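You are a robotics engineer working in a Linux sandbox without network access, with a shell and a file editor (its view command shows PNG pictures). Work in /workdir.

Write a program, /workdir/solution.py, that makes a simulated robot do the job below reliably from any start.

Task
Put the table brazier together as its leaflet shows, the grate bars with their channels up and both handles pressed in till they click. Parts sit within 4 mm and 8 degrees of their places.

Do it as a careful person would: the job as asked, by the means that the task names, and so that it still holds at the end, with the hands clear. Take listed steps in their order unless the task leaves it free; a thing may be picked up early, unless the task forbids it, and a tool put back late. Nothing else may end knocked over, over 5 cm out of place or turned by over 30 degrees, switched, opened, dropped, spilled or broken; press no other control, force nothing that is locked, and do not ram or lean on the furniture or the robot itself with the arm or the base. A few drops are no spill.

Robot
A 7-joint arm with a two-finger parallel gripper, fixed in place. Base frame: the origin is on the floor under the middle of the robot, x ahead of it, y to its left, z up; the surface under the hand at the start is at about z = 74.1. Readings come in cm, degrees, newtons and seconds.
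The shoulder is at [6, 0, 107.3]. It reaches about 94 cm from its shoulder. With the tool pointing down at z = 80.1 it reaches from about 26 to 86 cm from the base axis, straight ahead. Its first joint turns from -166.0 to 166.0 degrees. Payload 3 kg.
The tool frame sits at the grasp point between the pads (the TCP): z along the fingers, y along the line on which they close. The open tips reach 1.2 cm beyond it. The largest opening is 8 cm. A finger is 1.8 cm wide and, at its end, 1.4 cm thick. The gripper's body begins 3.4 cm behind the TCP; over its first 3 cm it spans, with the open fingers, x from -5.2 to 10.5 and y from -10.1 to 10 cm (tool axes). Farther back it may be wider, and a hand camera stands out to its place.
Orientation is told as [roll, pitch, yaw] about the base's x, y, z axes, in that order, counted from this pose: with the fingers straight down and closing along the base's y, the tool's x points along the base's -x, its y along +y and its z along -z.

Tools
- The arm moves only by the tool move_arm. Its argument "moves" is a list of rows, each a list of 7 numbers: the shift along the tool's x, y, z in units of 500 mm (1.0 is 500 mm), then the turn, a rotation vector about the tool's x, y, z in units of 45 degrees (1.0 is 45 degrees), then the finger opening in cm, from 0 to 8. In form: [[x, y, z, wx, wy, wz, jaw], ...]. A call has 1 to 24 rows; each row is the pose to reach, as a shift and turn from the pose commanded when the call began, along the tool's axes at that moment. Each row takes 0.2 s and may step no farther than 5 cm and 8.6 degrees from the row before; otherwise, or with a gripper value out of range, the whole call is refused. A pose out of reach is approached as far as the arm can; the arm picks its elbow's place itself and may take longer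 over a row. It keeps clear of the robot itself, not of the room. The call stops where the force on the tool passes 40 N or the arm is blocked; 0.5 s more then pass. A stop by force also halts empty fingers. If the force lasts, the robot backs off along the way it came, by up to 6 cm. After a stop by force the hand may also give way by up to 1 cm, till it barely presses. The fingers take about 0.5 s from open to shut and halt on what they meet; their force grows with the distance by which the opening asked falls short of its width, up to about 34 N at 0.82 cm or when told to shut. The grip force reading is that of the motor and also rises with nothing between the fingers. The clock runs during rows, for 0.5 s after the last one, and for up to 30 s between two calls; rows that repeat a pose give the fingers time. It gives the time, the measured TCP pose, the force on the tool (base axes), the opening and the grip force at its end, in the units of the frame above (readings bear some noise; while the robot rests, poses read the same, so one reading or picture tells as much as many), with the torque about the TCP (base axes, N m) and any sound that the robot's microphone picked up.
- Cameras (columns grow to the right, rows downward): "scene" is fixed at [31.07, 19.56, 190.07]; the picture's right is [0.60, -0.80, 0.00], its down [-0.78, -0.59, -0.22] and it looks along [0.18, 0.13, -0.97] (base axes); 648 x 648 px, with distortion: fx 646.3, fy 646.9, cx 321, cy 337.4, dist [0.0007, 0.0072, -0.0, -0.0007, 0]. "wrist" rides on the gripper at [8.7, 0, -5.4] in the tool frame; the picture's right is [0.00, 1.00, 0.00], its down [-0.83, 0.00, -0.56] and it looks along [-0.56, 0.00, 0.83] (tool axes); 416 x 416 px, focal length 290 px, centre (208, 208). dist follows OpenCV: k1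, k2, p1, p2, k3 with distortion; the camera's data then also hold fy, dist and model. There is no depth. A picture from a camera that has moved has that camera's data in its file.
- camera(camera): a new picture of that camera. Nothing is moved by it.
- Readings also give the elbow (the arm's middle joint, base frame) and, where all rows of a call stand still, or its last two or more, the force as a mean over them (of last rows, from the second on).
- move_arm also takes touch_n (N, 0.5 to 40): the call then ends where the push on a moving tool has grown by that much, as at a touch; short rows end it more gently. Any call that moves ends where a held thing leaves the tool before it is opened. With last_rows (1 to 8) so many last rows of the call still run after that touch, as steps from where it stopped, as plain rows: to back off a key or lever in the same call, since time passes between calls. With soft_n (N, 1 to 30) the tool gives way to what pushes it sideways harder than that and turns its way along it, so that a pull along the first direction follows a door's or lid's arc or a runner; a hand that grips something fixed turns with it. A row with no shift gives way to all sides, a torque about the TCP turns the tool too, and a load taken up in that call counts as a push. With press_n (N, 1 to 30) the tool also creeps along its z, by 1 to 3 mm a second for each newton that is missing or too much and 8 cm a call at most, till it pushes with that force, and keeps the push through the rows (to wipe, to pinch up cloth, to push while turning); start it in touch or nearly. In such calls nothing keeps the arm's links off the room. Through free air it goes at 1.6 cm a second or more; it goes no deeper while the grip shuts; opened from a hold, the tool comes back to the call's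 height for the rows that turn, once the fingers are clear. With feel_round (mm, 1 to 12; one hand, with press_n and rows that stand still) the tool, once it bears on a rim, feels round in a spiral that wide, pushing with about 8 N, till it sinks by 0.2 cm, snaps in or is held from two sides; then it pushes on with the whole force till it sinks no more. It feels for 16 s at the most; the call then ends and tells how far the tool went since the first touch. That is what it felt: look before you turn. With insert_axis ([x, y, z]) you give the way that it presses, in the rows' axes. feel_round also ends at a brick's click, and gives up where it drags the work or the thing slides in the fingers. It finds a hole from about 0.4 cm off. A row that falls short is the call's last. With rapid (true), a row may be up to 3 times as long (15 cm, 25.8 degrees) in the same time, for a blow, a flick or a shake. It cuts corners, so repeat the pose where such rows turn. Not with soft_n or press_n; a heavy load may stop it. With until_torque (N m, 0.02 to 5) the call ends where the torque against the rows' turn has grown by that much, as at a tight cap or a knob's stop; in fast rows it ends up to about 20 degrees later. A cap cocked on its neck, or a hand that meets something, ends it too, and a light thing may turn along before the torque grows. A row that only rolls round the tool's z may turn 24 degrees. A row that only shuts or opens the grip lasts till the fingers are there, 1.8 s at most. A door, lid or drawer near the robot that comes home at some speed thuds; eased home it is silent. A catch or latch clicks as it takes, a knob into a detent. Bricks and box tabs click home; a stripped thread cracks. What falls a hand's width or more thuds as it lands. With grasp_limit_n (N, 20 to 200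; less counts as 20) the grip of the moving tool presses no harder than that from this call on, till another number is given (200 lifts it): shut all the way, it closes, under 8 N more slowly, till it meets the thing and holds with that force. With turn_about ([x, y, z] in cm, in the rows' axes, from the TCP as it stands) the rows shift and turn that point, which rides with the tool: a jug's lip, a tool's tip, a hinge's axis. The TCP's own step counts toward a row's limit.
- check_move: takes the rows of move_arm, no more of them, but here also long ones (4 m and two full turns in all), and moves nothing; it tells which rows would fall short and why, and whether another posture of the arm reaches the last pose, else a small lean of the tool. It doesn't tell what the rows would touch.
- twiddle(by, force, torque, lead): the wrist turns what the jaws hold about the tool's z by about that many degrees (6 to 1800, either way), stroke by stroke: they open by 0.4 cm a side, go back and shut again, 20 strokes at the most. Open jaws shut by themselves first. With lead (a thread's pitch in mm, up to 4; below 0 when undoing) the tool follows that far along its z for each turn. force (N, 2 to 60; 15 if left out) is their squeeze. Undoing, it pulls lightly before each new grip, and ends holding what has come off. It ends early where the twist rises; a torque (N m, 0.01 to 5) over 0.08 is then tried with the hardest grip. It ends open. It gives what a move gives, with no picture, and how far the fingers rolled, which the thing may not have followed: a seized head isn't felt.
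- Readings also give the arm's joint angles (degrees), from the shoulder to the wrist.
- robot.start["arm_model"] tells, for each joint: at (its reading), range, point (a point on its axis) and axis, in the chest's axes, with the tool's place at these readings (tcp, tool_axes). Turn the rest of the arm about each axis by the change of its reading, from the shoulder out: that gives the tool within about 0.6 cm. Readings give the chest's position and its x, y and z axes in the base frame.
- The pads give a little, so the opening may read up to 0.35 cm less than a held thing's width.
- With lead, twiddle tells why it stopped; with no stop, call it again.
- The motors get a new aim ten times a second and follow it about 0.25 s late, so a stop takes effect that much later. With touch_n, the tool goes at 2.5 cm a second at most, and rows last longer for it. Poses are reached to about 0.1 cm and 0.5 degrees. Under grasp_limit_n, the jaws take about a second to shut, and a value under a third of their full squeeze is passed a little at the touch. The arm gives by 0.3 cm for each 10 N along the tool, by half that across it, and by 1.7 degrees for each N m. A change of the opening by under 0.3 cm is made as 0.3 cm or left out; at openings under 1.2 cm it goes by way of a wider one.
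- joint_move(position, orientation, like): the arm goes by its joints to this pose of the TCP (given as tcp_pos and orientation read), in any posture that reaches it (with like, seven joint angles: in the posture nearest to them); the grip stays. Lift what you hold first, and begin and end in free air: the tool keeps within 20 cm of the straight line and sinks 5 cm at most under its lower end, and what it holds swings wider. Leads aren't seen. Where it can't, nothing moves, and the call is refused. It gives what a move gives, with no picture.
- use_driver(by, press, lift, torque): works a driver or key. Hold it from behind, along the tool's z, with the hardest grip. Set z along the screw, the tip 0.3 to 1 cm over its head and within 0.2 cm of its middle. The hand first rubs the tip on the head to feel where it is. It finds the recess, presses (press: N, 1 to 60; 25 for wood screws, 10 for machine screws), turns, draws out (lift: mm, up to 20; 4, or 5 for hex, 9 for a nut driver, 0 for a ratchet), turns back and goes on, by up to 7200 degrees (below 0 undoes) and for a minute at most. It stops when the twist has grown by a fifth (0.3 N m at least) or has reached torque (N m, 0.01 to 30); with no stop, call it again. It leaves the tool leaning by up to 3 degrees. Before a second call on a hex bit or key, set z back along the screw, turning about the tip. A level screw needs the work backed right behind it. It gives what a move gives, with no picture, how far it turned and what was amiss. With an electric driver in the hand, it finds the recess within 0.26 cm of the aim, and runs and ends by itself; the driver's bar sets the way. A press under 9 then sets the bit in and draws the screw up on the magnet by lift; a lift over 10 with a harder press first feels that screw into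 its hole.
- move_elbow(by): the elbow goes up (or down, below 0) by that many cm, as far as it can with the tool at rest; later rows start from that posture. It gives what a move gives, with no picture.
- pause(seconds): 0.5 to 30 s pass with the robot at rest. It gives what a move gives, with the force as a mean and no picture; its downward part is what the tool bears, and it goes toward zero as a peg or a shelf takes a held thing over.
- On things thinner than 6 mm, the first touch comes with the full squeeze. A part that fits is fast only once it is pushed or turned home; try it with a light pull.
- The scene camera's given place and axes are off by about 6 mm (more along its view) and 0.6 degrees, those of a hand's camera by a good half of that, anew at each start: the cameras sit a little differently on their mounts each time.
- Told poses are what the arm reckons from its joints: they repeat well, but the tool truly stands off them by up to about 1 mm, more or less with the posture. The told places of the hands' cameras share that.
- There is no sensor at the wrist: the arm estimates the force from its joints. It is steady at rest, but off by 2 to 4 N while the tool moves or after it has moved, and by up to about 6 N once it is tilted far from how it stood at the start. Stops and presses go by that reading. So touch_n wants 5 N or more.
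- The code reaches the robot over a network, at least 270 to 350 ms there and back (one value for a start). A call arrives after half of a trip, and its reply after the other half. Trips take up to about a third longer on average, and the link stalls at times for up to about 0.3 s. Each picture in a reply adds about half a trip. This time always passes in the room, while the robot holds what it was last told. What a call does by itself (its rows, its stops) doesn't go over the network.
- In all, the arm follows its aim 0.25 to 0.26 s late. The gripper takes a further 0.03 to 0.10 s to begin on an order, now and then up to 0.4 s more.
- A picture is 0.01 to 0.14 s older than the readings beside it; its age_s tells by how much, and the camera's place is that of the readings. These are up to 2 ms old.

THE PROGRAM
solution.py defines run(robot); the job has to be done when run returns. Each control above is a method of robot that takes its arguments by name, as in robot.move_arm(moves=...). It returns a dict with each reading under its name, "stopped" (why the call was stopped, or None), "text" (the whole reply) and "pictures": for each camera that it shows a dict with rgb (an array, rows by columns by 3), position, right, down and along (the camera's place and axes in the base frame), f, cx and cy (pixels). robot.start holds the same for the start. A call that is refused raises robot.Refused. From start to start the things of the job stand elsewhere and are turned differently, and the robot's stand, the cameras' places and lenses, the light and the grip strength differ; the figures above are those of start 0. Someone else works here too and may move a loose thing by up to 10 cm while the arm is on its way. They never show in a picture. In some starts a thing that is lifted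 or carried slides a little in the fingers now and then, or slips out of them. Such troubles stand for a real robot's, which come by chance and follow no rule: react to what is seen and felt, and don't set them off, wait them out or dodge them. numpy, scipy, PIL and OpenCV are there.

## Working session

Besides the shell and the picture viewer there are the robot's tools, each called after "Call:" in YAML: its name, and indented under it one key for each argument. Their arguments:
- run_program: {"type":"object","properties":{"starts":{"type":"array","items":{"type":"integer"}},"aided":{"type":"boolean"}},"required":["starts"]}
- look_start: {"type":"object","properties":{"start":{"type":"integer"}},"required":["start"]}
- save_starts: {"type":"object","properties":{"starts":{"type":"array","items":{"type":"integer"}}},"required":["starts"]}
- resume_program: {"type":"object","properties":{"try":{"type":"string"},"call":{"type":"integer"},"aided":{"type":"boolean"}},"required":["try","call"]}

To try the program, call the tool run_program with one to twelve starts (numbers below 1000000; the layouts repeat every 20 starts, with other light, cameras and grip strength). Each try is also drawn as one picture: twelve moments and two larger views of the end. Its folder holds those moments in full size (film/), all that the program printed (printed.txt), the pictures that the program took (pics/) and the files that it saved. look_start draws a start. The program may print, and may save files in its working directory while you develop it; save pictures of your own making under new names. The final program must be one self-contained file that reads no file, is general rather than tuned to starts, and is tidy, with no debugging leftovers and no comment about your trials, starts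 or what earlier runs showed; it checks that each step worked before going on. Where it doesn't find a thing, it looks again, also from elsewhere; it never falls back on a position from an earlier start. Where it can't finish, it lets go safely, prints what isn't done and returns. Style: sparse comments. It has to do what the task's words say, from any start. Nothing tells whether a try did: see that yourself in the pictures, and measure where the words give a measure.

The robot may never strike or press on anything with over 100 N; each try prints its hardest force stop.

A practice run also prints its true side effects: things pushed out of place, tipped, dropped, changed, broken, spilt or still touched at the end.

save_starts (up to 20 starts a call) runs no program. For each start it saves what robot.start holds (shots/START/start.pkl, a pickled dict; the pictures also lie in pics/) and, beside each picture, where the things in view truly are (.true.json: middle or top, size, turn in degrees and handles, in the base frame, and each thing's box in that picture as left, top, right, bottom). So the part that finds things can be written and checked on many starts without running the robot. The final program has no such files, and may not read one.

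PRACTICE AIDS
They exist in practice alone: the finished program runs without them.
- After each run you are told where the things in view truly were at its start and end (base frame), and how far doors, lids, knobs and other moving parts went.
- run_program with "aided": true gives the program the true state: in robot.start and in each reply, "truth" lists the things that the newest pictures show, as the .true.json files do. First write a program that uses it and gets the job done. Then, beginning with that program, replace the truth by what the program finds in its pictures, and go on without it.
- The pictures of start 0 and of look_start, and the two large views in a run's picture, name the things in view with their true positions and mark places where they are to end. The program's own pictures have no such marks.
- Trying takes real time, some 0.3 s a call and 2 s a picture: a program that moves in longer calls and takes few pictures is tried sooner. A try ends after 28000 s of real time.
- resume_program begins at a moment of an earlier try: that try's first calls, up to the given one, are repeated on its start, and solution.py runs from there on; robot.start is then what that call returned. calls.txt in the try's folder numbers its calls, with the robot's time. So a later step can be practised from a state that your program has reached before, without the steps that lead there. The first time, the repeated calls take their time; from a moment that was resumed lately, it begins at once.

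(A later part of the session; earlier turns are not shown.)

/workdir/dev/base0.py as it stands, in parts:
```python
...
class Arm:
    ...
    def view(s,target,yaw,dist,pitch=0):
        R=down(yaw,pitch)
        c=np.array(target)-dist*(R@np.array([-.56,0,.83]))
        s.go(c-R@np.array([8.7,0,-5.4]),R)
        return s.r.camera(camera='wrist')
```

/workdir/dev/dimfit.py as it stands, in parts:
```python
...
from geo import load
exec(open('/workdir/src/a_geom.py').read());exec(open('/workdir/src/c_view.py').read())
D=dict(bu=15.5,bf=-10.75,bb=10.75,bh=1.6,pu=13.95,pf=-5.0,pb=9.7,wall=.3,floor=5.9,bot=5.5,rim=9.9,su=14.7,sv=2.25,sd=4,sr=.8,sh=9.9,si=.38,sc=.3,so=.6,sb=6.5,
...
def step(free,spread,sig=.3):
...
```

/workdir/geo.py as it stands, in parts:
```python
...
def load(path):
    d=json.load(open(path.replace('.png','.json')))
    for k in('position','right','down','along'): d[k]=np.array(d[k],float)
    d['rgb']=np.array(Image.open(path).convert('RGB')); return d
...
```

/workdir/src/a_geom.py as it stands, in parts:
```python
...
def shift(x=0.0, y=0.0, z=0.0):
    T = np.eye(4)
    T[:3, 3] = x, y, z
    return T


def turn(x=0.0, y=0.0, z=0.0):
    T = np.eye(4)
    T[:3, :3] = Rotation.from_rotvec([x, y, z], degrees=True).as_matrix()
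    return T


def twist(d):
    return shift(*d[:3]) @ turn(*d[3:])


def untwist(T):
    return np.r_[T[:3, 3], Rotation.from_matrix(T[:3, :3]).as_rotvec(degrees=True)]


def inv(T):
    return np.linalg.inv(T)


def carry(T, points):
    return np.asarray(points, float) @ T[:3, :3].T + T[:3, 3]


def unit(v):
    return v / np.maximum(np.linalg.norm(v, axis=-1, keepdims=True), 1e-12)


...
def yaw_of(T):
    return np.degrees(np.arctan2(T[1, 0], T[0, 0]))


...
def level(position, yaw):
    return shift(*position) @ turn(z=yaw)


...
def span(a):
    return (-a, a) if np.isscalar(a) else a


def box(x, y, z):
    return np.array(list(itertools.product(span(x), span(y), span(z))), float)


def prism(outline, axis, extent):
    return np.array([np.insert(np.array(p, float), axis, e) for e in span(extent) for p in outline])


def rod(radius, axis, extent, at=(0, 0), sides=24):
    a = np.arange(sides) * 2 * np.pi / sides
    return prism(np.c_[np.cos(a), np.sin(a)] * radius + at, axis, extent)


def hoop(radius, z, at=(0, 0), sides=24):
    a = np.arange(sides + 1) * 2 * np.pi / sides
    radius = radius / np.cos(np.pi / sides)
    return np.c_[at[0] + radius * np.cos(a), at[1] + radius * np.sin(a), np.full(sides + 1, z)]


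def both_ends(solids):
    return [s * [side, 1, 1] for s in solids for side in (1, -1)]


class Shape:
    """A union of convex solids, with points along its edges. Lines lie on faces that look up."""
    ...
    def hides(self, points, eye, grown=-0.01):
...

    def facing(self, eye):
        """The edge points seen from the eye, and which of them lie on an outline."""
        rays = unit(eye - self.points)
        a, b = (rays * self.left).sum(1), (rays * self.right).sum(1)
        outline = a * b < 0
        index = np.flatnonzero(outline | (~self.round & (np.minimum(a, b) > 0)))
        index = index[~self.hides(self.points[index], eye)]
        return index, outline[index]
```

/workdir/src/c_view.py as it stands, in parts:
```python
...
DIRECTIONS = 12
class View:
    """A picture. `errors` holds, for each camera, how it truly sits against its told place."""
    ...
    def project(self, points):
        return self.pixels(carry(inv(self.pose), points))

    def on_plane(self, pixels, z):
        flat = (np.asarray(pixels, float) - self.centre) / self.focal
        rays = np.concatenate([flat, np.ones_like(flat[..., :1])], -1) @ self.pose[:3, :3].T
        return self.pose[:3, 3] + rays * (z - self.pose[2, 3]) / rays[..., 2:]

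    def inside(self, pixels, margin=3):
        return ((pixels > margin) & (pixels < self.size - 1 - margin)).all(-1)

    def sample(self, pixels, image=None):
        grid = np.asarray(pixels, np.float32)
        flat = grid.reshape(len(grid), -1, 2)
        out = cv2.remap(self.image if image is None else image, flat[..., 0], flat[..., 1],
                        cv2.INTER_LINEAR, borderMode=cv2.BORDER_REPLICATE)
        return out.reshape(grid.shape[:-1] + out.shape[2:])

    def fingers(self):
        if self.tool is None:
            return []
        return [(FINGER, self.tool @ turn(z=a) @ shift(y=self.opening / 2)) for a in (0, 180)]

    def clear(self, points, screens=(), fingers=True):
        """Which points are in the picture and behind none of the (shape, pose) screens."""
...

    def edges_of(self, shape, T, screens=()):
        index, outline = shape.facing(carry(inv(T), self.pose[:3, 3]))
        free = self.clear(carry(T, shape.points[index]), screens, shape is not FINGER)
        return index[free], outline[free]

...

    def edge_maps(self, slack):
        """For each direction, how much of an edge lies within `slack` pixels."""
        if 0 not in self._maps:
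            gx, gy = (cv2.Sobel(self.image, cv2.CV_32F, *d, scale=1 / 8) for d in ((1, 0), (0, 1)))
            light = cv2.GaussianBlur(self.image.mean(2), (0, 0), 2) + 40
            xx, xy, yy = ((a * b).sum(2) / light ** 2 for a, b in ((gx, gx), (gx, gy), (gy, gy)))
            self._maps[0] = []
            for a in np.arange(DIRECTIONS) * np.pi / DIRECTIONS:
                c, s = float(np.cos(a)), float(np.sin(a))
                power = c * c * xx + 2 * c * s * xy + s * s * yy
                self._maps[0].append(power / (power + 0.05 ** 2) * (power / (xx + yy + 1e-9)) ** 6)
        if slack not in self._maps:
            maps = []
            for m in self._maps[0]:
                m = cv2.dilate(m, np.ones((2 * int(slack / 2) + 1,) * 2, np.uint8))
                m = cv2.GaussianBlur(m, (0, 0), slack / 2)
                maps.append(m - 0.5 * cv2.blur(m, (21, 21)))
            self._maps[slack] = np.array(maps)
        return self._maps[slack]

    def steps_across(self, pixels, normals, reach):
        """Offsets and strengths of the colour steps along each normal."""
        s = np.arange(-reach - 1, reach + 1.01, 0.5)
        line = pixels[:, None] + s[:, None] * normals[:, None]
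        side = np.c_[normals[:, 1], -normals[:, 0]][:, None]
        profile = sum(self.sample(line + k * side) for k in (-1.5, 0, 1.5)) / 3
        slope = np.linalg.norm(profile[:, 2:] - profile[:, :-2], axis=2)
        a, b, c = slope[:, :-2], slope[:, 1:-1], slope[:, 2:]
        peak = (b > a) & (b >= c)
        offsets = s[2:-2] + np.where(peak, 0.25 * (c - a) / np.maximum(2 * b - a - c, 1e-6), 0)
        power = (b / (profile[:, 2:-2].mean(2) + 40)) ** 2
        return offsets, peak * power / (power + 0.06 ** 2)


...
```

```bash
cd /workdir; python3 - <<'E'
s=open('src/a_geom.py').read()
s=s[:s.index("    def facing(self, eye):")]+'''    def facing(self, eye):
        """The edge points seen from the eye, with the outward direction of those on the outline."""
        rays = unit(eye - self.points)
        a, b = (rays * self.left).sum(1), (rays * self.right).sum(1)
        index = np.flatnonzero((a * b < 0) | (~self.round & (np.minimum(a, b) > 0)))
        index = index[~self.hides(self.points[index], eye)]
        out = unit(np.cross(self.tangents, rays))[index]
        out *= np.sign((out * (self.left + self.right)[index]).sum(1))[:, None]
        beside = self.points[index] + 0.08 * out
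        out[self.hides(beside - 30 * rays[index], beside + 30 * rays[index], 0.0)] = 0
        return index, out
'''
open('src/a_geom.py','w').write(s)
s=open('src/c_view.py').read()
a=s.index("    def edges_of(");b=s.index("    def edge_maps(");c=s.index("    def steps_across(")
s=s[:a]+'''    def tint(self, cue):
        if cue not in self._maps:
            self._maps[cue] = cue(*np.moveaxis(self.image, 2, 0))
        return self._maps[cue]

'''+s[b:c]+'''
class Edges:
    """The edges of a shape that one picture shows."""

    def __init__(self, view, shape, T, screens=(), cue=None):
        index, out = shape.facing(carry(inv(T), view.pose[:3, 3]))
        free = view.clear(carry(T, shape.points[index]), screens, shape is not FINGER)
        self.view, self.cue, self.out = view, cue, out[free]
        self.points, self.tangents = shape.points[index[free]], shape.tangents[index[free]]
        self.crosswise = abs(self.tangents[:, 0]) < 0.9

    def __len__(self):
        return len(self.points)

    def trace(self, T):
        """Camera coordinates, pixels, picture normals, and whether these point off the shape."""
        M = inv(self.view.pose) @ T
        local = carry(M, self.points)
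        pixels = self.view.pixels(local)
        along, out = (self.view.pixels(local + 0.01 * d @ M[:3, :3].T) - pixels
                      for d in (self.tangents, self.out))
        normals = unit(np.c_[-along[:, 1], along[:, 0]])
        return local, pixels, normals, np.sign((out * normals).sum(1))

    def match(self, T, spread):
        """For each point the likeliest colour step across it: its offset in pixels and its weight."""
        local, pixels, normals, outward = self.trace(T)
        s = np.arange(-np.ceil(2.5 * spread) - 1, np.ceil(2.5 * spread) + 1.01, 0.5)
        line = pixels[:, None] + s[:, None] * normals[:, None]
        side = np.c_[normals[:, 1], -normals[:, 0]][:, None]
        profile = sum(self.view.sample(line + k * side) for k in (-1.5, 0, 1.5)) / 3
        slope = np.linalg.norm(profile[:, 2:] - profile[:, :-2], axis=2)
        a, b, c = slope[:, :-2], slope[:, 1:-1], slope[:, 2:]
        peak = (b > a) & (b >= c)
        offsets = s[2:-2] + np.where(peak, 0.25 * (c - a) / np.maximum(2 * b - a - c, 1e-6), 0)
        power = (b / (profile[:, 2:-2].mean(2) + 40)) ** 2
        likely = peak * power / (power + 0.05 ** 2) * np.exp(-0.5 * (offsets / spread) ** 2)
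        if self.cue:
            tint = self.cue(*np.moveaxis(profile, 2, 0))
            fall = (tint[:, :-4] - tint[:, 4:]) * outward[:, None]
            likely *= np.where(outward[:, None] == 0, 0.7, 0.55 + 0.45 * np.tanh(5 * fall))
        best = np.arange(len(self)), likely.argmax(1)
        return local, normals, offsets[best], likely[best]

    def scores(self, T, poses, slack):
        """How well each of the poses near T lies on picture edges, summed for long and cross edges."""
        _, _, normals, outward = self.trace(T)
        way = np.round(np.arctan2(normals[:, 1], normals[:, 0]) * DIRECTIONS / np.pi).astype(int)
        M = (inv(self.view.pose) @ poses).astype(np.float32)
        sums = np.zeros((2, len(poses)))
        for k, group in enumerate((~self.crosswise, self.crosswise)):
            use = np.flatnonzero(group)
            if len(use):
                use = use[np.linspace(0, len(use) - 1, min(len(use), 120)).astype(int)]
                local = self.points[use] @ M[:, :3, :3].transpose(0, 2, 1) + M[:, None, :3, 3]
                at = np.clip(self.view.pixels(local).round(), 0, self.view.size - 1).astype(int)
                u, v = at[..., 0], at[..., 1]
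                score = self.view.edge_maps(slack)[way[use] % DIRECTIONS, v, u]
                if self.cue:
                    rise = rising(self.view.tint(self.cue), slack / 2)[v, u]
                    score = score - (rise * (normals * outward[:, None])[use]).sum(-1)
                sums[k] = score.mean(1) * group.sum()
        return sums


def rising(tint, blur):
    """The direction in which a tint rises, of length near 1 at a clear step."""
    smooth = cv2.GaussianBlur(tint, (0, 0), blur)
    g = np.dstack([cv2.Sobel(smooth, cv2.CV_32F, *d, scale=0.3 * blur) for d in ((1, 0), (0, 1))])
    return g / np.sqrt((g ** 2).sum(2, keepdims=True) + 0.25)


def grid(*axes):
    """Poses for all combinations of (reach, step) along x, y, z and about x, y, z."""
    ticks = [np.arange(-round(a[0] / a[1]), round(a[0] / a[1]) + 1) * a[1] if a else [0] for a in axes]
    d = np.array(list(itertools.product(*ticks, *[[0]] * (6 - len(axes)))), float)
    poses = np.tile(np.eye(4), (len(d), 1, 1))
    poses[:, :3, 3] = d[:, :3]
    poses[:, :3, :3] = Rotation.from_rotvec(d[:, 3:], degrees=True).as_matrix()
    return poses


def visible(kind, T, views, screens):
    return [e for e in (Edges(v, kind.shape, T, screens, kind.cue) for v in views) if len(e)]


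def search(kind, T, views, offsets, slack, screens=()):
    edges = visible(kind, T, views, screens)
    if not edges:
        return T
    counts = sum(np.array([(~e.crosswise).sum(), e.crosswise.sum()]) for e in edges)
    sums = sum(e.scores(T, T @ offsets, slack) for e in edges)
    return T @ offsets[np.argmax(1 / (counts + 8) @ sums)]


def pulls(edges, T, spread):
    """Weighted misses, and how they change with the shape's pose and with the camera's."""
    local, normals, miss, weight = edges.match(T, spread)
    g = normals * edges.view.focal / local[:, 2:]
    g = np.c_[g, -(g * local[:, :2]).sum(1) / local[:, 2]]
    own = g @ (inv(edges.view.pose) @ T)[:3, :3]
    J = np.c_[own, np.radians(np.cross(edges.points, own)), -g, -np.radians(np.cross(local, g))]
    root = np.sqrt(weight) / max(spread, 1.2)
    return miss * root, J * root[:, None]


def fit(kind, T, views, sigma, screens=(), spreads=(3, 2, 1.3, 0.9), prior=None):
    """Moves a pose onto the pictures' edges; sigma is how far it is expected to be from the prior."""
    prior = T if prior is None else prior
    stiff = 1 / np.array(sigma, float) ** 2
    for spread in spreads:
        edges = visible(kind, T, views, screens)
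        for _ in range(3):
            H, b = np.diag(stiff), -stiff * untwist(inv(prior) @ T)
            for e in edges:
                miss, J = pulls(e, T, spread)
                H, b = H + J[:, :6].T @ J[:, :6], b + J[:, :6].T @ miss
            T = T @ twist(np.linalg.solve(H, b))
    return T


def support(kind, T, views, screens=()):
    """From 0 to 1: how much of the long edges and of the cross edges the pictures bear out."""
    edges = visible(kind, T, views, screens)
    if not edges:
        return 0.0
    weight = np.concatenate([e.match(T, 1.3)[3] for e in edges])
    cross = np.concatenate([e.crosswise for e in edges])
    share = np.where(cross, min(4.0, (~cross).sum() / max(cross.sum(), 1)), 1.0)
    return float((weight * share).sum() / (share.sum() + 3))


def calibrate(kind, T, views, sigma, camera_sigma, spreads=(3, 2, 1.3, 0.9, 0.7)):
    """Fits how the camera truly sits, together with a thing's pose. The fingers count as marks."""
    errors, camera = views[0].errors, views[0].camera
    stiff, prior = 1 / np.r_[sigma, camera_sigma] ** 2, T
    for spread in spreads:
        edges = visible(kind, T, views, ()) if kind else []
        marks = [(Edges(v, shape, pose), pose) for v in views for shape, pose in v.fingers()]
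        for _ in range(3):
            H, b = np.diag(stiff), -stiff * np.r_[untwist(inv(prior) @ T), untwist(errors[camera])]
            for e, pose in [(e, T) for e in edges] + marks:
                miss, J = pulls(e, pose, spread)
                if pose is not T:
                    J[:, :6] = 0
                H, b = H + J.T @ J, b + J.T @ miss
            d = np.linalg.solve(H, b)
            T, errors[camera] = T @ twist(d[:6]), errors[camera] @ twist(d[6:])
    return T


def find_fingers(views):
    offsets = grid((1.2, 0.1), (1.2, 0.1), (1.2, 0.2))
    score = 0
    for v in views:
        for shape, pose in v.fingers():
            score += Edges(v, shape, pose).scores(pose, v.pose @ offsets @ inv(v.pose) @ pose, 3).sum(0)
    views[0].errors["wrist"] = views[0].errors["wrist"] @ inv(offsets[np.argmax(score)])
    calibrate(None, np.eye(4), views, np.ones(6), [0.5] * 3 + [0.15] * 3)


class Plan:
    """A picture laid out on a level plane, in the axes of a frame."""

    CELL = 0.25

    def __init__(self, view, frame, x, y):
        self.frame = frame
        self.x, self.y = (np.arange(*span(a), self.CELL) for a in (x, y))
        X, Y = np.meshgrid(self.x, self.y)
        pixels = view.project(carry(frame, np.dstack([X, Y, 0 * X])))
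        self.image, self.known = view.sample(pixels), view.inside(pixels, 1)

    def peaks(self, kind, yaws, count):
        """The places where the outline of a kind stands out most."""
        rise = rising(kind.cue(*np.moveaxis(self.image, 2, 0)), 1.3) * self.known[..., None]
        best, best_yaw = np.full(self.known.shape, -9.0), np.zeros(self.known.shape)
        n = int(np.hypot(*kind.half) / self.CELL) + 2
        for yaw in yaws:
            R = turn(z=yaw)[:2, :2]
            cells = (kind.rim[:, :2] @ R.T / self.CELL).round().astype(int) + n
            kernel = np.zeros((2 * n + 1, 2 * n + 1, 2), np.float32)
            np.add.at(kernel, (cells[:, 1], cells[:, 0]), -kind.rim[:, 2:] @ R.T)
            score = sum(cv2.filter2D(rise[..., k].copy(), -1, kernel[..., k].copy(),
                                     borderType=cv2.BORDER_CONSTANT) for k in (0, 1))
            best_yaw[score > best] = yaw
            best = np.maximum(best, score)
        X, Y = np.meshgrid(self.x, self.y)
        found = []
        for _ in range(count):
            i = np.unravel_index(best.argmax(), best.shape)
            T = level([X[i], Y[i], 0], best_yaw[i])
            found.append((best[i], self.frame @ T))
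            local = carry(inv(T), np.dstack([X, Y, 0 * X]))
            best[(abs(local[..., 0]) < kind.half[0] + 1) & (abs(local[..., 1]) < kind.half[1] + 1)] = -9
        return found
'''
s=s.replace("""    def on_plane(self, pixels, z):
        flat = (np.asarray(pixels, float) - self.centre) / self.focal
        rays = np.concatenate([flat, np.ones_like(flat[..., :1])], -1) @ self.pose[:3, :3].T
        return self.pose[:3, 3] + rays * (z - self.pose[2, 3]) / rays[..., 2:]

""","")
open('src/c_view.py','w').write(s)
E
cat > src/b_parts.py <<'E'


# ---------------------------------------------------------------- the kit
# The pan's frame: on the bench under the middle of its board, x to the right, y to the back.
# A part's frame: the middle of its foot, x along its length.

BOARD, FLOOR, RIM, TRAY = 2.0, 5.9, 9.9, 0.9
MIDDLE, DRAIN = 2.28, -7.92
BAYS = (-9.3, -3.1, 3.1, 9.3)
SLOTS = ((-3.62, 8.1), (8.39, 8.55))
BRACKET, SOCKET, SOCKET_FLOOR = 7.77, 14.6, 6.9
NOTCH, BAR_MIDDLE, GRIP = 2.35, 1.29, 7.58


def pan_shape():
    front, back, walls = MIDDLE - 7.3, MIDDLE + 7.3, (5.55, RIM)
    whole = [box(15.58, 10.63, (0, 1.83)), box(13.6, (front + 0.3, back - 0.3), (5.55, FLOOR)),
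             box(13.6, (front, front + 0.3), walls), box(13.6, (back - 0.3, back), walls),
             rod(2.32, 2, (1.83, 2.63), (0, DRAIN))]
    half = [box((13.6, 13.9), (front, back), walls), box((10.8, 12.9), (DRAIN - 1.55, front), (7.4, BRACKET)),
            box((12.65, 12.9), (DRAIN - 1.33, DRAIN + 1.33), (BRACKET, 8.7))]
    lines = [hoop(2.06, 2.63, (0, DRAIN))]
    for s in (-1, 1):
        half += [rod(0.71, 2, (6.47, RIM), (SOCKET, MIDDLE + 4 * s)),
                 box((10.8, 12.9), (DRAIN + 1.33 * s, DRAIN + 1.55 * s), (BRACKET, 8.7))]
        for y, z in SLOTS:
            cheek = [(0.3, z), (0.7, z), (0.7, RIM), (0.5, RIM), (0.3, RIM - 0.35)]
            half.append(prism([(y + s * a, b) for a, b in cheek], 0, (12.9, 13.6)))
        for x in BAYS[2:]:
            half += [box((x + 2.37 * s, x + 2.57 * s), (MIDDLE - 5.38, MIDDLE + 5.38), (FLOOR, 6.4)),
                     box((x - 2.37, x + 2.37), (MIDDLE + 5.18 * s, MIDDLE + 5.38 * s), (FLOOR, 6.4))]
    half += [box((12.9, 13.6), (y - 0.7, y + 0.7), (z - 0.4, z)) for y, z in SLOTS]
    return Shape(whole + both_ends(half), lines, step=0.6)


def comb_shape():
    teeth = [prism([(x - 1.27, NOTCH), (min(x + 1.27, 13.5), NOTCH), (min(x + 0.22, 13.5), 3.4),
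                    (x - 0.22, 3.4)], 1, 0.25) for x in np.arange(1.5, 14, 3)]
    return Shape([box(13.5, 0.25, (0, NOTCH))] + both_ends(teeth))


def bar_shape():
    side = [prism([(0.2, 0), (0.85, 0.6), (0.73, 0.69), (0.14, 0.15)], 0, 9.5),
            prism([(0.85, 0.6), (0.85, 1.48), (0.73, 1.48), (0.73, 0.69)], 0, 9.5)]
    keel = prism([(0.2, 0), (0.14, 0.15), (-0.14, 0.15), (-0.2, 0)], 0, 9.5)
    return Shape(side + [s * [1, -1, 1] for s in side] + [keel])


def gutter_shape():
    walls = [box(12.5, (0.91 * s, 1.2 * s), (0.27, 1.77)) for s in (-1, 1)]
    return Shape([box(12.5, 1.2, (0, 0.27))] + walls + both_ends([box((12.21, 12.5), 0.91, (0.27, 1.77))]))


def bright(r, g, b):
    return np.log(r + g + 40) / 0.25


def dark(r, g, b):
    return -np.log(r + g + b + 40) / 0.5


def blue(r, g, b):
    return (b - r) / (r + b + 30) / 0.35


def grey(r, g, b):
    return -abs(b - r) / (r + b + 30) / 0.15


def orange(r, g, b):
    return (np.minimum(r, 1.4 * g) - b) / (r + b + 60) / 0.14


class Kind:
    """A kind of part: its model, the tint that sets it off, its bounding blocks and footprint."""

    def __init__(self, name, shape, cue, half, height, blocks=None):
        self.name, self.shape, self.cue, self.half, self.height = name, shape, cue, half, height
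        blocks = blocks or [box(*half, (0, height))]
        self.blocks = np.array([[(b.max(0) + b.min(0)) / 2, (b.max(0) - b.min(0)) / 2] for b in blocks])
        if half[0] == half[1]:
            a = np.arange(48) * np.pi / 24
            self.rim = np.c_[np.cos(a), np.sin(a), np.cos(a), np.sin(a)] * [*half, 1 / 48, 1 / 48]
        else:
            ends = min(0.4, 2 * half[1] / half[0])
            self.rim = np.array([row for t in np.linspace(-0.95, 0.95, 60) for s in (-1, 1) for row in (
                [t * half[0], s * half[1], 0, s * (1 - ends) / 120],
                [s * half[0], t * half[1], s * ends / 120, 0])])


PAN = Kind("pan", pan_shape(), dark, (13.9, 7.3), RIM, [
    box(15.7, 10.75, (0, BOARD)), box(13.9, (MIDDLE - 7.3, MIDDLE + 7.3), (0, FLOOR)),
    box(13.9, (MIDDLE - 7.3, MIDDLE - 7), (0, RIM)), box(13.9, (MIDDLE + 7, MIDDLE + 7.3), (0, RIM)),
    *both_ends([box((13.6, 15.3), (MIDDLE - 7.3, MIDDLE + 7.3), (0, RIM)),
                box((10.8, 12.9), (DRAIN - 1.55, MIDDLE - 7.3), (7.4, 8.7))])])
BRICK = Kind("firebrick", Shape([box(5, 2.2, (0.05, 1.8))]), bright, (5, 2.2), 2.0)
POT = Kind("grease pot", Shape([rod(1.9, 2, (0.05, 3.14))], [hoop(1.57, 3.14)]), blue, (1.9, 1.9), 3.2)
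GUTTER = Kind("gutter", gutter_shape(), blue, (12.5, 1.2), 1.8)
COMB = Kind("comb", comb_shape(), dark, (13.5, 0.25), 3.45)
BAR = Kind("grate bar", bar_shape(), grey, (9.5, 0.85), 1.5)
HANDLE = Kind("handle", Shape([rod(1.04, 0, 4.62, (0, GRIP))] + both_ends([rod(0.29, 2, (0, GRIP), (4, 0))])),
              orange, (4.62, 1.04), GRIP + 1.05)

FINGER = Shape([box(0.86, (0, 0.938), (-0.53, 0.99)), box(0.86, (0.95, 1.44), (-0.53, 0.99))],
               blind=[prism([(0.8, -0.56), (1.6, -0.56), (1.5, -2.2), (2.7, -2.2)], 0, 0.9),
                      box(1.3, (0.9, 2.7), (-4, -2))], step=0.15)
E
cat > src/d_find.py <<'E'


# ---------------------------------------------------------------- finding things

BENCH_GUESS = 74.0
WORK_AREA = (-68, 68), (-45, 32)


def find_pan(view, bench):
    """The pan in a picture, roughly, with how well it is borne out."""
    eye, along = view.pose[:3, 3], view.pose[:3, 2]
    z = bench + RIM - 1.5
    plan = Plan(view, shift(*(eye + along * (z - eye[2]) / along[2])), 55, 55)
    best = 0.0, None
    for _, T in plan.peaks(PAN, np.arange(0, 180, 3), 3):
        if T[:2, 1] @ T[:2, 3] < 0:
            T = T @ turn(z=180)
        T = T @ shift(0, -MIDDLE, bench - z)
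        T = search(PAN, T, [view], grid((1.5, 0.3), (1.5, 0.3), 0, 0, 0, (3, 1.5)), 3)
        T = fit(PAN, T, [view], [2, 2, 0.5, 0.01, 0.01, 3])
        best = max(best, (support(PAN, T, [view]), T), key=lambda b: b[0])
    return best


def find_parts(kind, view, frame, area, count, screens=()):
    """Candidates for a kind of part standing on the frame's plane, the clearest first."""
    lift = kind.height - min(1.0, kind.height / 2)
    plan = Plan(view, frame @ shift(z=lift), *area)
    yaws = [0] if kind is POT else np.arange(0, 180, 2.5 if kind.half[0] > 9 else 5)
    found = []
    for score, T in plan.peaks(kind, yaws, count):
        T = T @ shift(z=-lift)
        swing = 0 if kind is POT else (4, 1)
        T = search(kind, T, [view], grid((1.6, 0.2), (0.6, 0.2), 0, 0, 0, swing), 2, screens)
        T = fit(kind, T, [view], [1, 1, 0.1, 1, 1, 0.1 if kind is POT else 5], screens, (1.5, 1))
        found.append((score, support(kind, T, [view], screens), T))
    return sorted(found, key=lambda f: -f[0] * f[1])
E
cat > dev/lib.py <<'E'
import glob,pickle,json,sys,time
for f in sorted(glob.glob('/workdir/src/*.py')): exec(compile(open(f).read(),f,'exec'))
np.set_printoptions(precision=2,suppress=True,linewidth=200)
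def truth(s):
    seen={}
    for c in('scene','wrist'):
        for t in json.load(open(f'/workdir/shots/{s}/pics/000_{c}.true.json'))['things']: seen[(t['name'],tuple(t['centre']))]=t
    return list(seen.values())
def overlay(v,items,S=832,bx=None,screens=(),g=.7,text=''):
    x0,y0,w=bx or (0,0,v.size[0]);k=S/w
    im=cv2.resize((255*(v.rgb[y0:y0+w,x0:x0+w]/255.)**g).astype(np.uint8),(S,S),interpolation=cv2.INTER_CUBIC)
    for it in items:
        e=Edges(v,it[0],it[1],[s for s in screens if s[1] is not it[1]])
        if len(e):
            for p in e.trace(it[1])[1]: cv2.circle(im,tuple(int(x) for x in ((p+.5-[x0,y0])*k-.5)*16),14,it[2] if len(it)>2 else (0,255,0),-1,cv2.LINE_AA,4)
    cv2.putText(im,text,(4,16),0,.55,(255,255,0),2)
    return im
def sheet(ims,out='/workdir/v/a.png',n=3):
    ims=list(ims)+[0*ims[0]]*(-len(ims)%n)
    cv2.imwrite(out,np.vstack([np.hstack(ims[i:i+n]) for i in range(0,len(ims),n)])[...,::-1])
E
cat > t6.py <<'E'
exec(open('dev/lib.py').read())
for s in map(int,sys.argv[1:]):
    st=pickle.load(open(f'shots/{s}/start.pkl','rb'));err={'scene':np.eye(4),'wrist':np.eye(4)};t0=time.time()
    w=View(st['pictures']['wrist'],'wrist',err);find_fingers([w])
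    v=View(st['pictures']['scene'],'scene',err);tr=truth(s)
    q,T=find_pan(v,74);p=tr[0]
    print(s,'mount',untwist(err['wrist'])[:3],'pan %.2f'%q,T[:3,3]-[*p['centre'][:2],p['foot_top_z'][0]],'%.1f'%(yaw_of(T)-p['yaw']),'%.1fs'%(time.time()-t0))
    if s in(1,3,9,10,16):
      for kind,n,z in((BRICK,4,.7),(POT,1,.7),(GUTTER,1,.9),(COMB,2,.9),(BAR,9,2.1),(HANDLE,2,.9)):
        f=find_parts(kind,v,T@shift(z=z),WORK_AREA,n+2)
        print('   ',kind.name,' '.join('%.2f/%.2f(%d,%d)'%(a,b,*(inv(T)@P)[:2,3]) for a,b,P in f[max(0,n-3):]),'%.1fs'%(time.time()-t0))
E
python3 t6.py $(seq 0 19)
```

```text
0 mount [-0.02  0.05 -0.73] pan 0.57 [-0.66 -0.3  -0.73] -0.2 1.4s
1 mount [0.01 0.09 0.19] pan 0.59 [ 1.12  0.82 -0.59] 0.1 1.4s
    firebrick 0.90/0.57(38,-10) 0.86/0.55(38,-2) 0.85/0.54(32,-19) 0.65/0.58(-41,-9) 0.67/0.51(-42,-16) 2.1s
    grease pot 0.88/0.59(26,-17) 0.61/0.38(-37,-30) 0.57/0.35(9,-22) 2.2s
    gutter 0.84/0.68(0,-22) 0.40/0.48(-28,6) 0.40/0.43(-2,12) 3.3s
    comb 0.74/0.78(-1,-18) 0.70/0.77(-1,-14) 0.57/0.79(8,-27) 0.77/0.54(-2,-10) 4.7s
    grate bar 0.82/0.64(-30,6) 0.80/0.64(-32,-3) 0.80/0.63(-31,3) 0.52/0.43(-36,19) 0.55/0.39(14,-35) 6.0s
    handle 0.65/0.62(26,-8) 0.61/0.65(27,2) 0.56/0.53(-29,2) 0.56/0.51(39,18) 6.7s
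2 mount [-0.2   0.11 -0.86] pan 0.57 [-0.45  0.81 -0.34] 0.7 1.4s
3 mount [ 0.13  0.09 -0.51] pan 0.52 [-0.47 -0.88 -1.13] 0.1 1.4s
    firebrick 0.93/0.69(28,6) 0.89/0.72(33,-10) 0.93/0.67(39,2) 0.64/0.75(9,-17) 0.64/0.43(26,21) 2.1s
    grease pot 0.82/0.67(24,-21) 0.56/0.43(-10,-23) 0.47/0.36(-12,-6) 2.2s
    gutter 0.72/0.65(0,-24) 0.38/0.44(-28,-9) 0.36/0.42(-28,-15) 3.4s
    comb 0.66/0.82(0,-19) 0.60/0.81(0,-16) 0.67/0.64(0,11) 0.52/0.70(2,-11) 4.8s
    grate bar 0.79/0.58(-31,0) 0.80/0.56(-31,4) 0.79/0.52(-31,7) 0.61/0.40(-4,-38) 0.53/0.44(31,-38) 6.1s
    handle 0.61/0.66(22,1) 0.64/0.60(22,-9) 0.60/0.55(32,17) 0.55/0.43(-25,1) 6.7s
4 mount [ 0.11 -0.26 -0.07] pan 0.54 [ 0.29 -0.    0.97] -0.5 1.4s
5 mount [-0.03 -0.49 -0.2 ] pan 0.45 [-0.5   0.08 -0.77] 0.2 1.4s
6 mount [-0.04  0.4  -0.6 ] pan 0.51 [ 1.06  0.73 -1.65] -0.5 1.3s
7 mount [0.13 0.24 0.09] pan 0.54 [-0.42  0.24  0.15] 0.0 1.4s
8 mount [-0.09  0.29 -0.46] pan 0.59 [-0.51 -0.83 -0.55] 0.8 1.4s
9 mount [-0.08  0.03  1.07] pan 0.57 [ 0.3   0.08 -0.42] 0.1 1.4s
    firebrick 0.93/0.73(39,6) 0.89/0.72(32,-9) 0.85/0.63(32,-2) 0.70/0.58(9,-20) 0.69/0.49(-8,-20) 2.1s
    grease pot 0.75/0.64(19,-21) 0.64/0.47(-10,-25) 0.62/0.46(10,-24) 2.2s
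    gutter 0.89/0.70(0,-24) 0.41/0.39(-35,-10) 0.41/0.35(-34,-6) 3.3s
    comb 0.82/0.76(0,-17) 0.79/0.73(0,-13) 0.56/0.75(1,-25) 0.56/0.74(1,-10) 4.7s
    grate bar 0.83/0.54(-31,6) 0.82/0.52(-31,9) 0.82/0.52(-31,13) 0.63/0.53(2,-25) 0.62/0.39(-3,-23) 6.0s
    handle 0.63/0.66(21,2) 0.60/0.62(21,-9) 0.55/0.64(-28,-10) 0.55/0.51(34,19) 6.7s
10 mount [0.08 0.24 0.12] pan 0.59 [ 0.58 -0.01 -0.08] -0.2 1.4s
    firebrick 0.90/0.58(37,-20) 0.84/0.58(35,-2) 0.86/0.54(36,-11) 0.71/0.57(4,3) 0.69/0.54(10,3) 2.1s
    grease pot 0.78/0.66(22,-20) 0.51/0.53(-14,23) 0.57/0.37(9,-23) 2.2s
    gutter 0.81/0.64(0,-22) 0.46/0.39(12,-21) 0.37/0.42(-28,0) 3.4s
    comb 0.69/0.71(0,-17) 0.67/0.73(0,-13) 0.56/0.73(0,-10) 0.49/0.58(2,11) 4.7s
    grate bar 0.77/0.61(-30,2) 0.77/0.57(-29,5) 0.78/0.56(-29,9) 0.60/0.40(-3,-22) 0.54/0.38(-2,11) 6.1s
    handle 0.60/0.66(23,1) 0.51/0.52(-33,-10) 0.52/0.50(-31,8) 0.54/0.41(34,17) 6.7s
11 mount [-0.28 -0.36 -0.06] pan 0.57 [-1.92  0.14 -0.41] -0.1 1.4s
12 mount [ 0.03 -0.01 -0.26] pan 0.59 [ 0.52 -0.58  0.47] 1.1 1.4s
13 mount [-0.07 -0.03 -0.33] pan 0.54 [-0.21 -0.07 -0.15] 0.3 1.3s
14 mount [-0.11  0.28  0.15] pan 0.54 [-1.24 -0.41  0.31] -0.2 1.4s
15 mount [-0.22 -0.42 -0.56] pan 0.58 [0.72 0.14 0.57] -0.8 1.3s
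16 mount [ 0.02 -0.01 -0.87] pan 0.61 [ 0.37  0.69 -0.07] 0.1 1.4s
    firebrick 0.91/0.75(36,-8) 0.91/0.73(38,4) 0.90/0.66(37,-3) 0.70/0.59(24,-5) 0.69/0.59(-10,3) 2.1s
    grease pot 0.81/0.59(22,-16) 0.58/0.39(-11,-23) 0.49/0.42(-13,-6) 2.2s
    gutter 0.79/0.67(-1,-23) 0.41/0.38(-32,-14) 0.39/0.37(-32,-17) 3.3s
    comb 0.67/0.79(-1,-18) 0.65/0.76(1,-10) 0.65/0.74(-1,-15) 0.59/0.60(-2,11) 4.6s
    grate bar 0.82/0.65(-29,2) 0.82/0.62(-29,5) 0.82/0.59(-29,9) 0.55/0.43(1,-23) 0.56/0.40(64,5) 6.0s
    handle 0.68/0.67(27,3) 0.66/0.65(25,-7) 0.54/0.70(-28,-16) 0.58/0.44(-20,5) 6.6s
17 mount [ 0.06 -0.08  0.23] pan 0.52 [ 0.18  0.48 -0.75] 0.3 1.4s
18 mount [ 0.11  0.04 -0.56] pan 0.55 [ 0.08 -0.88 -1.25] 0.1 1.4s
19 mount [0.06 0.22 0.19] pan 0.58 [ 0.58 -0.29 -0.92] -0.2 1.4s
```

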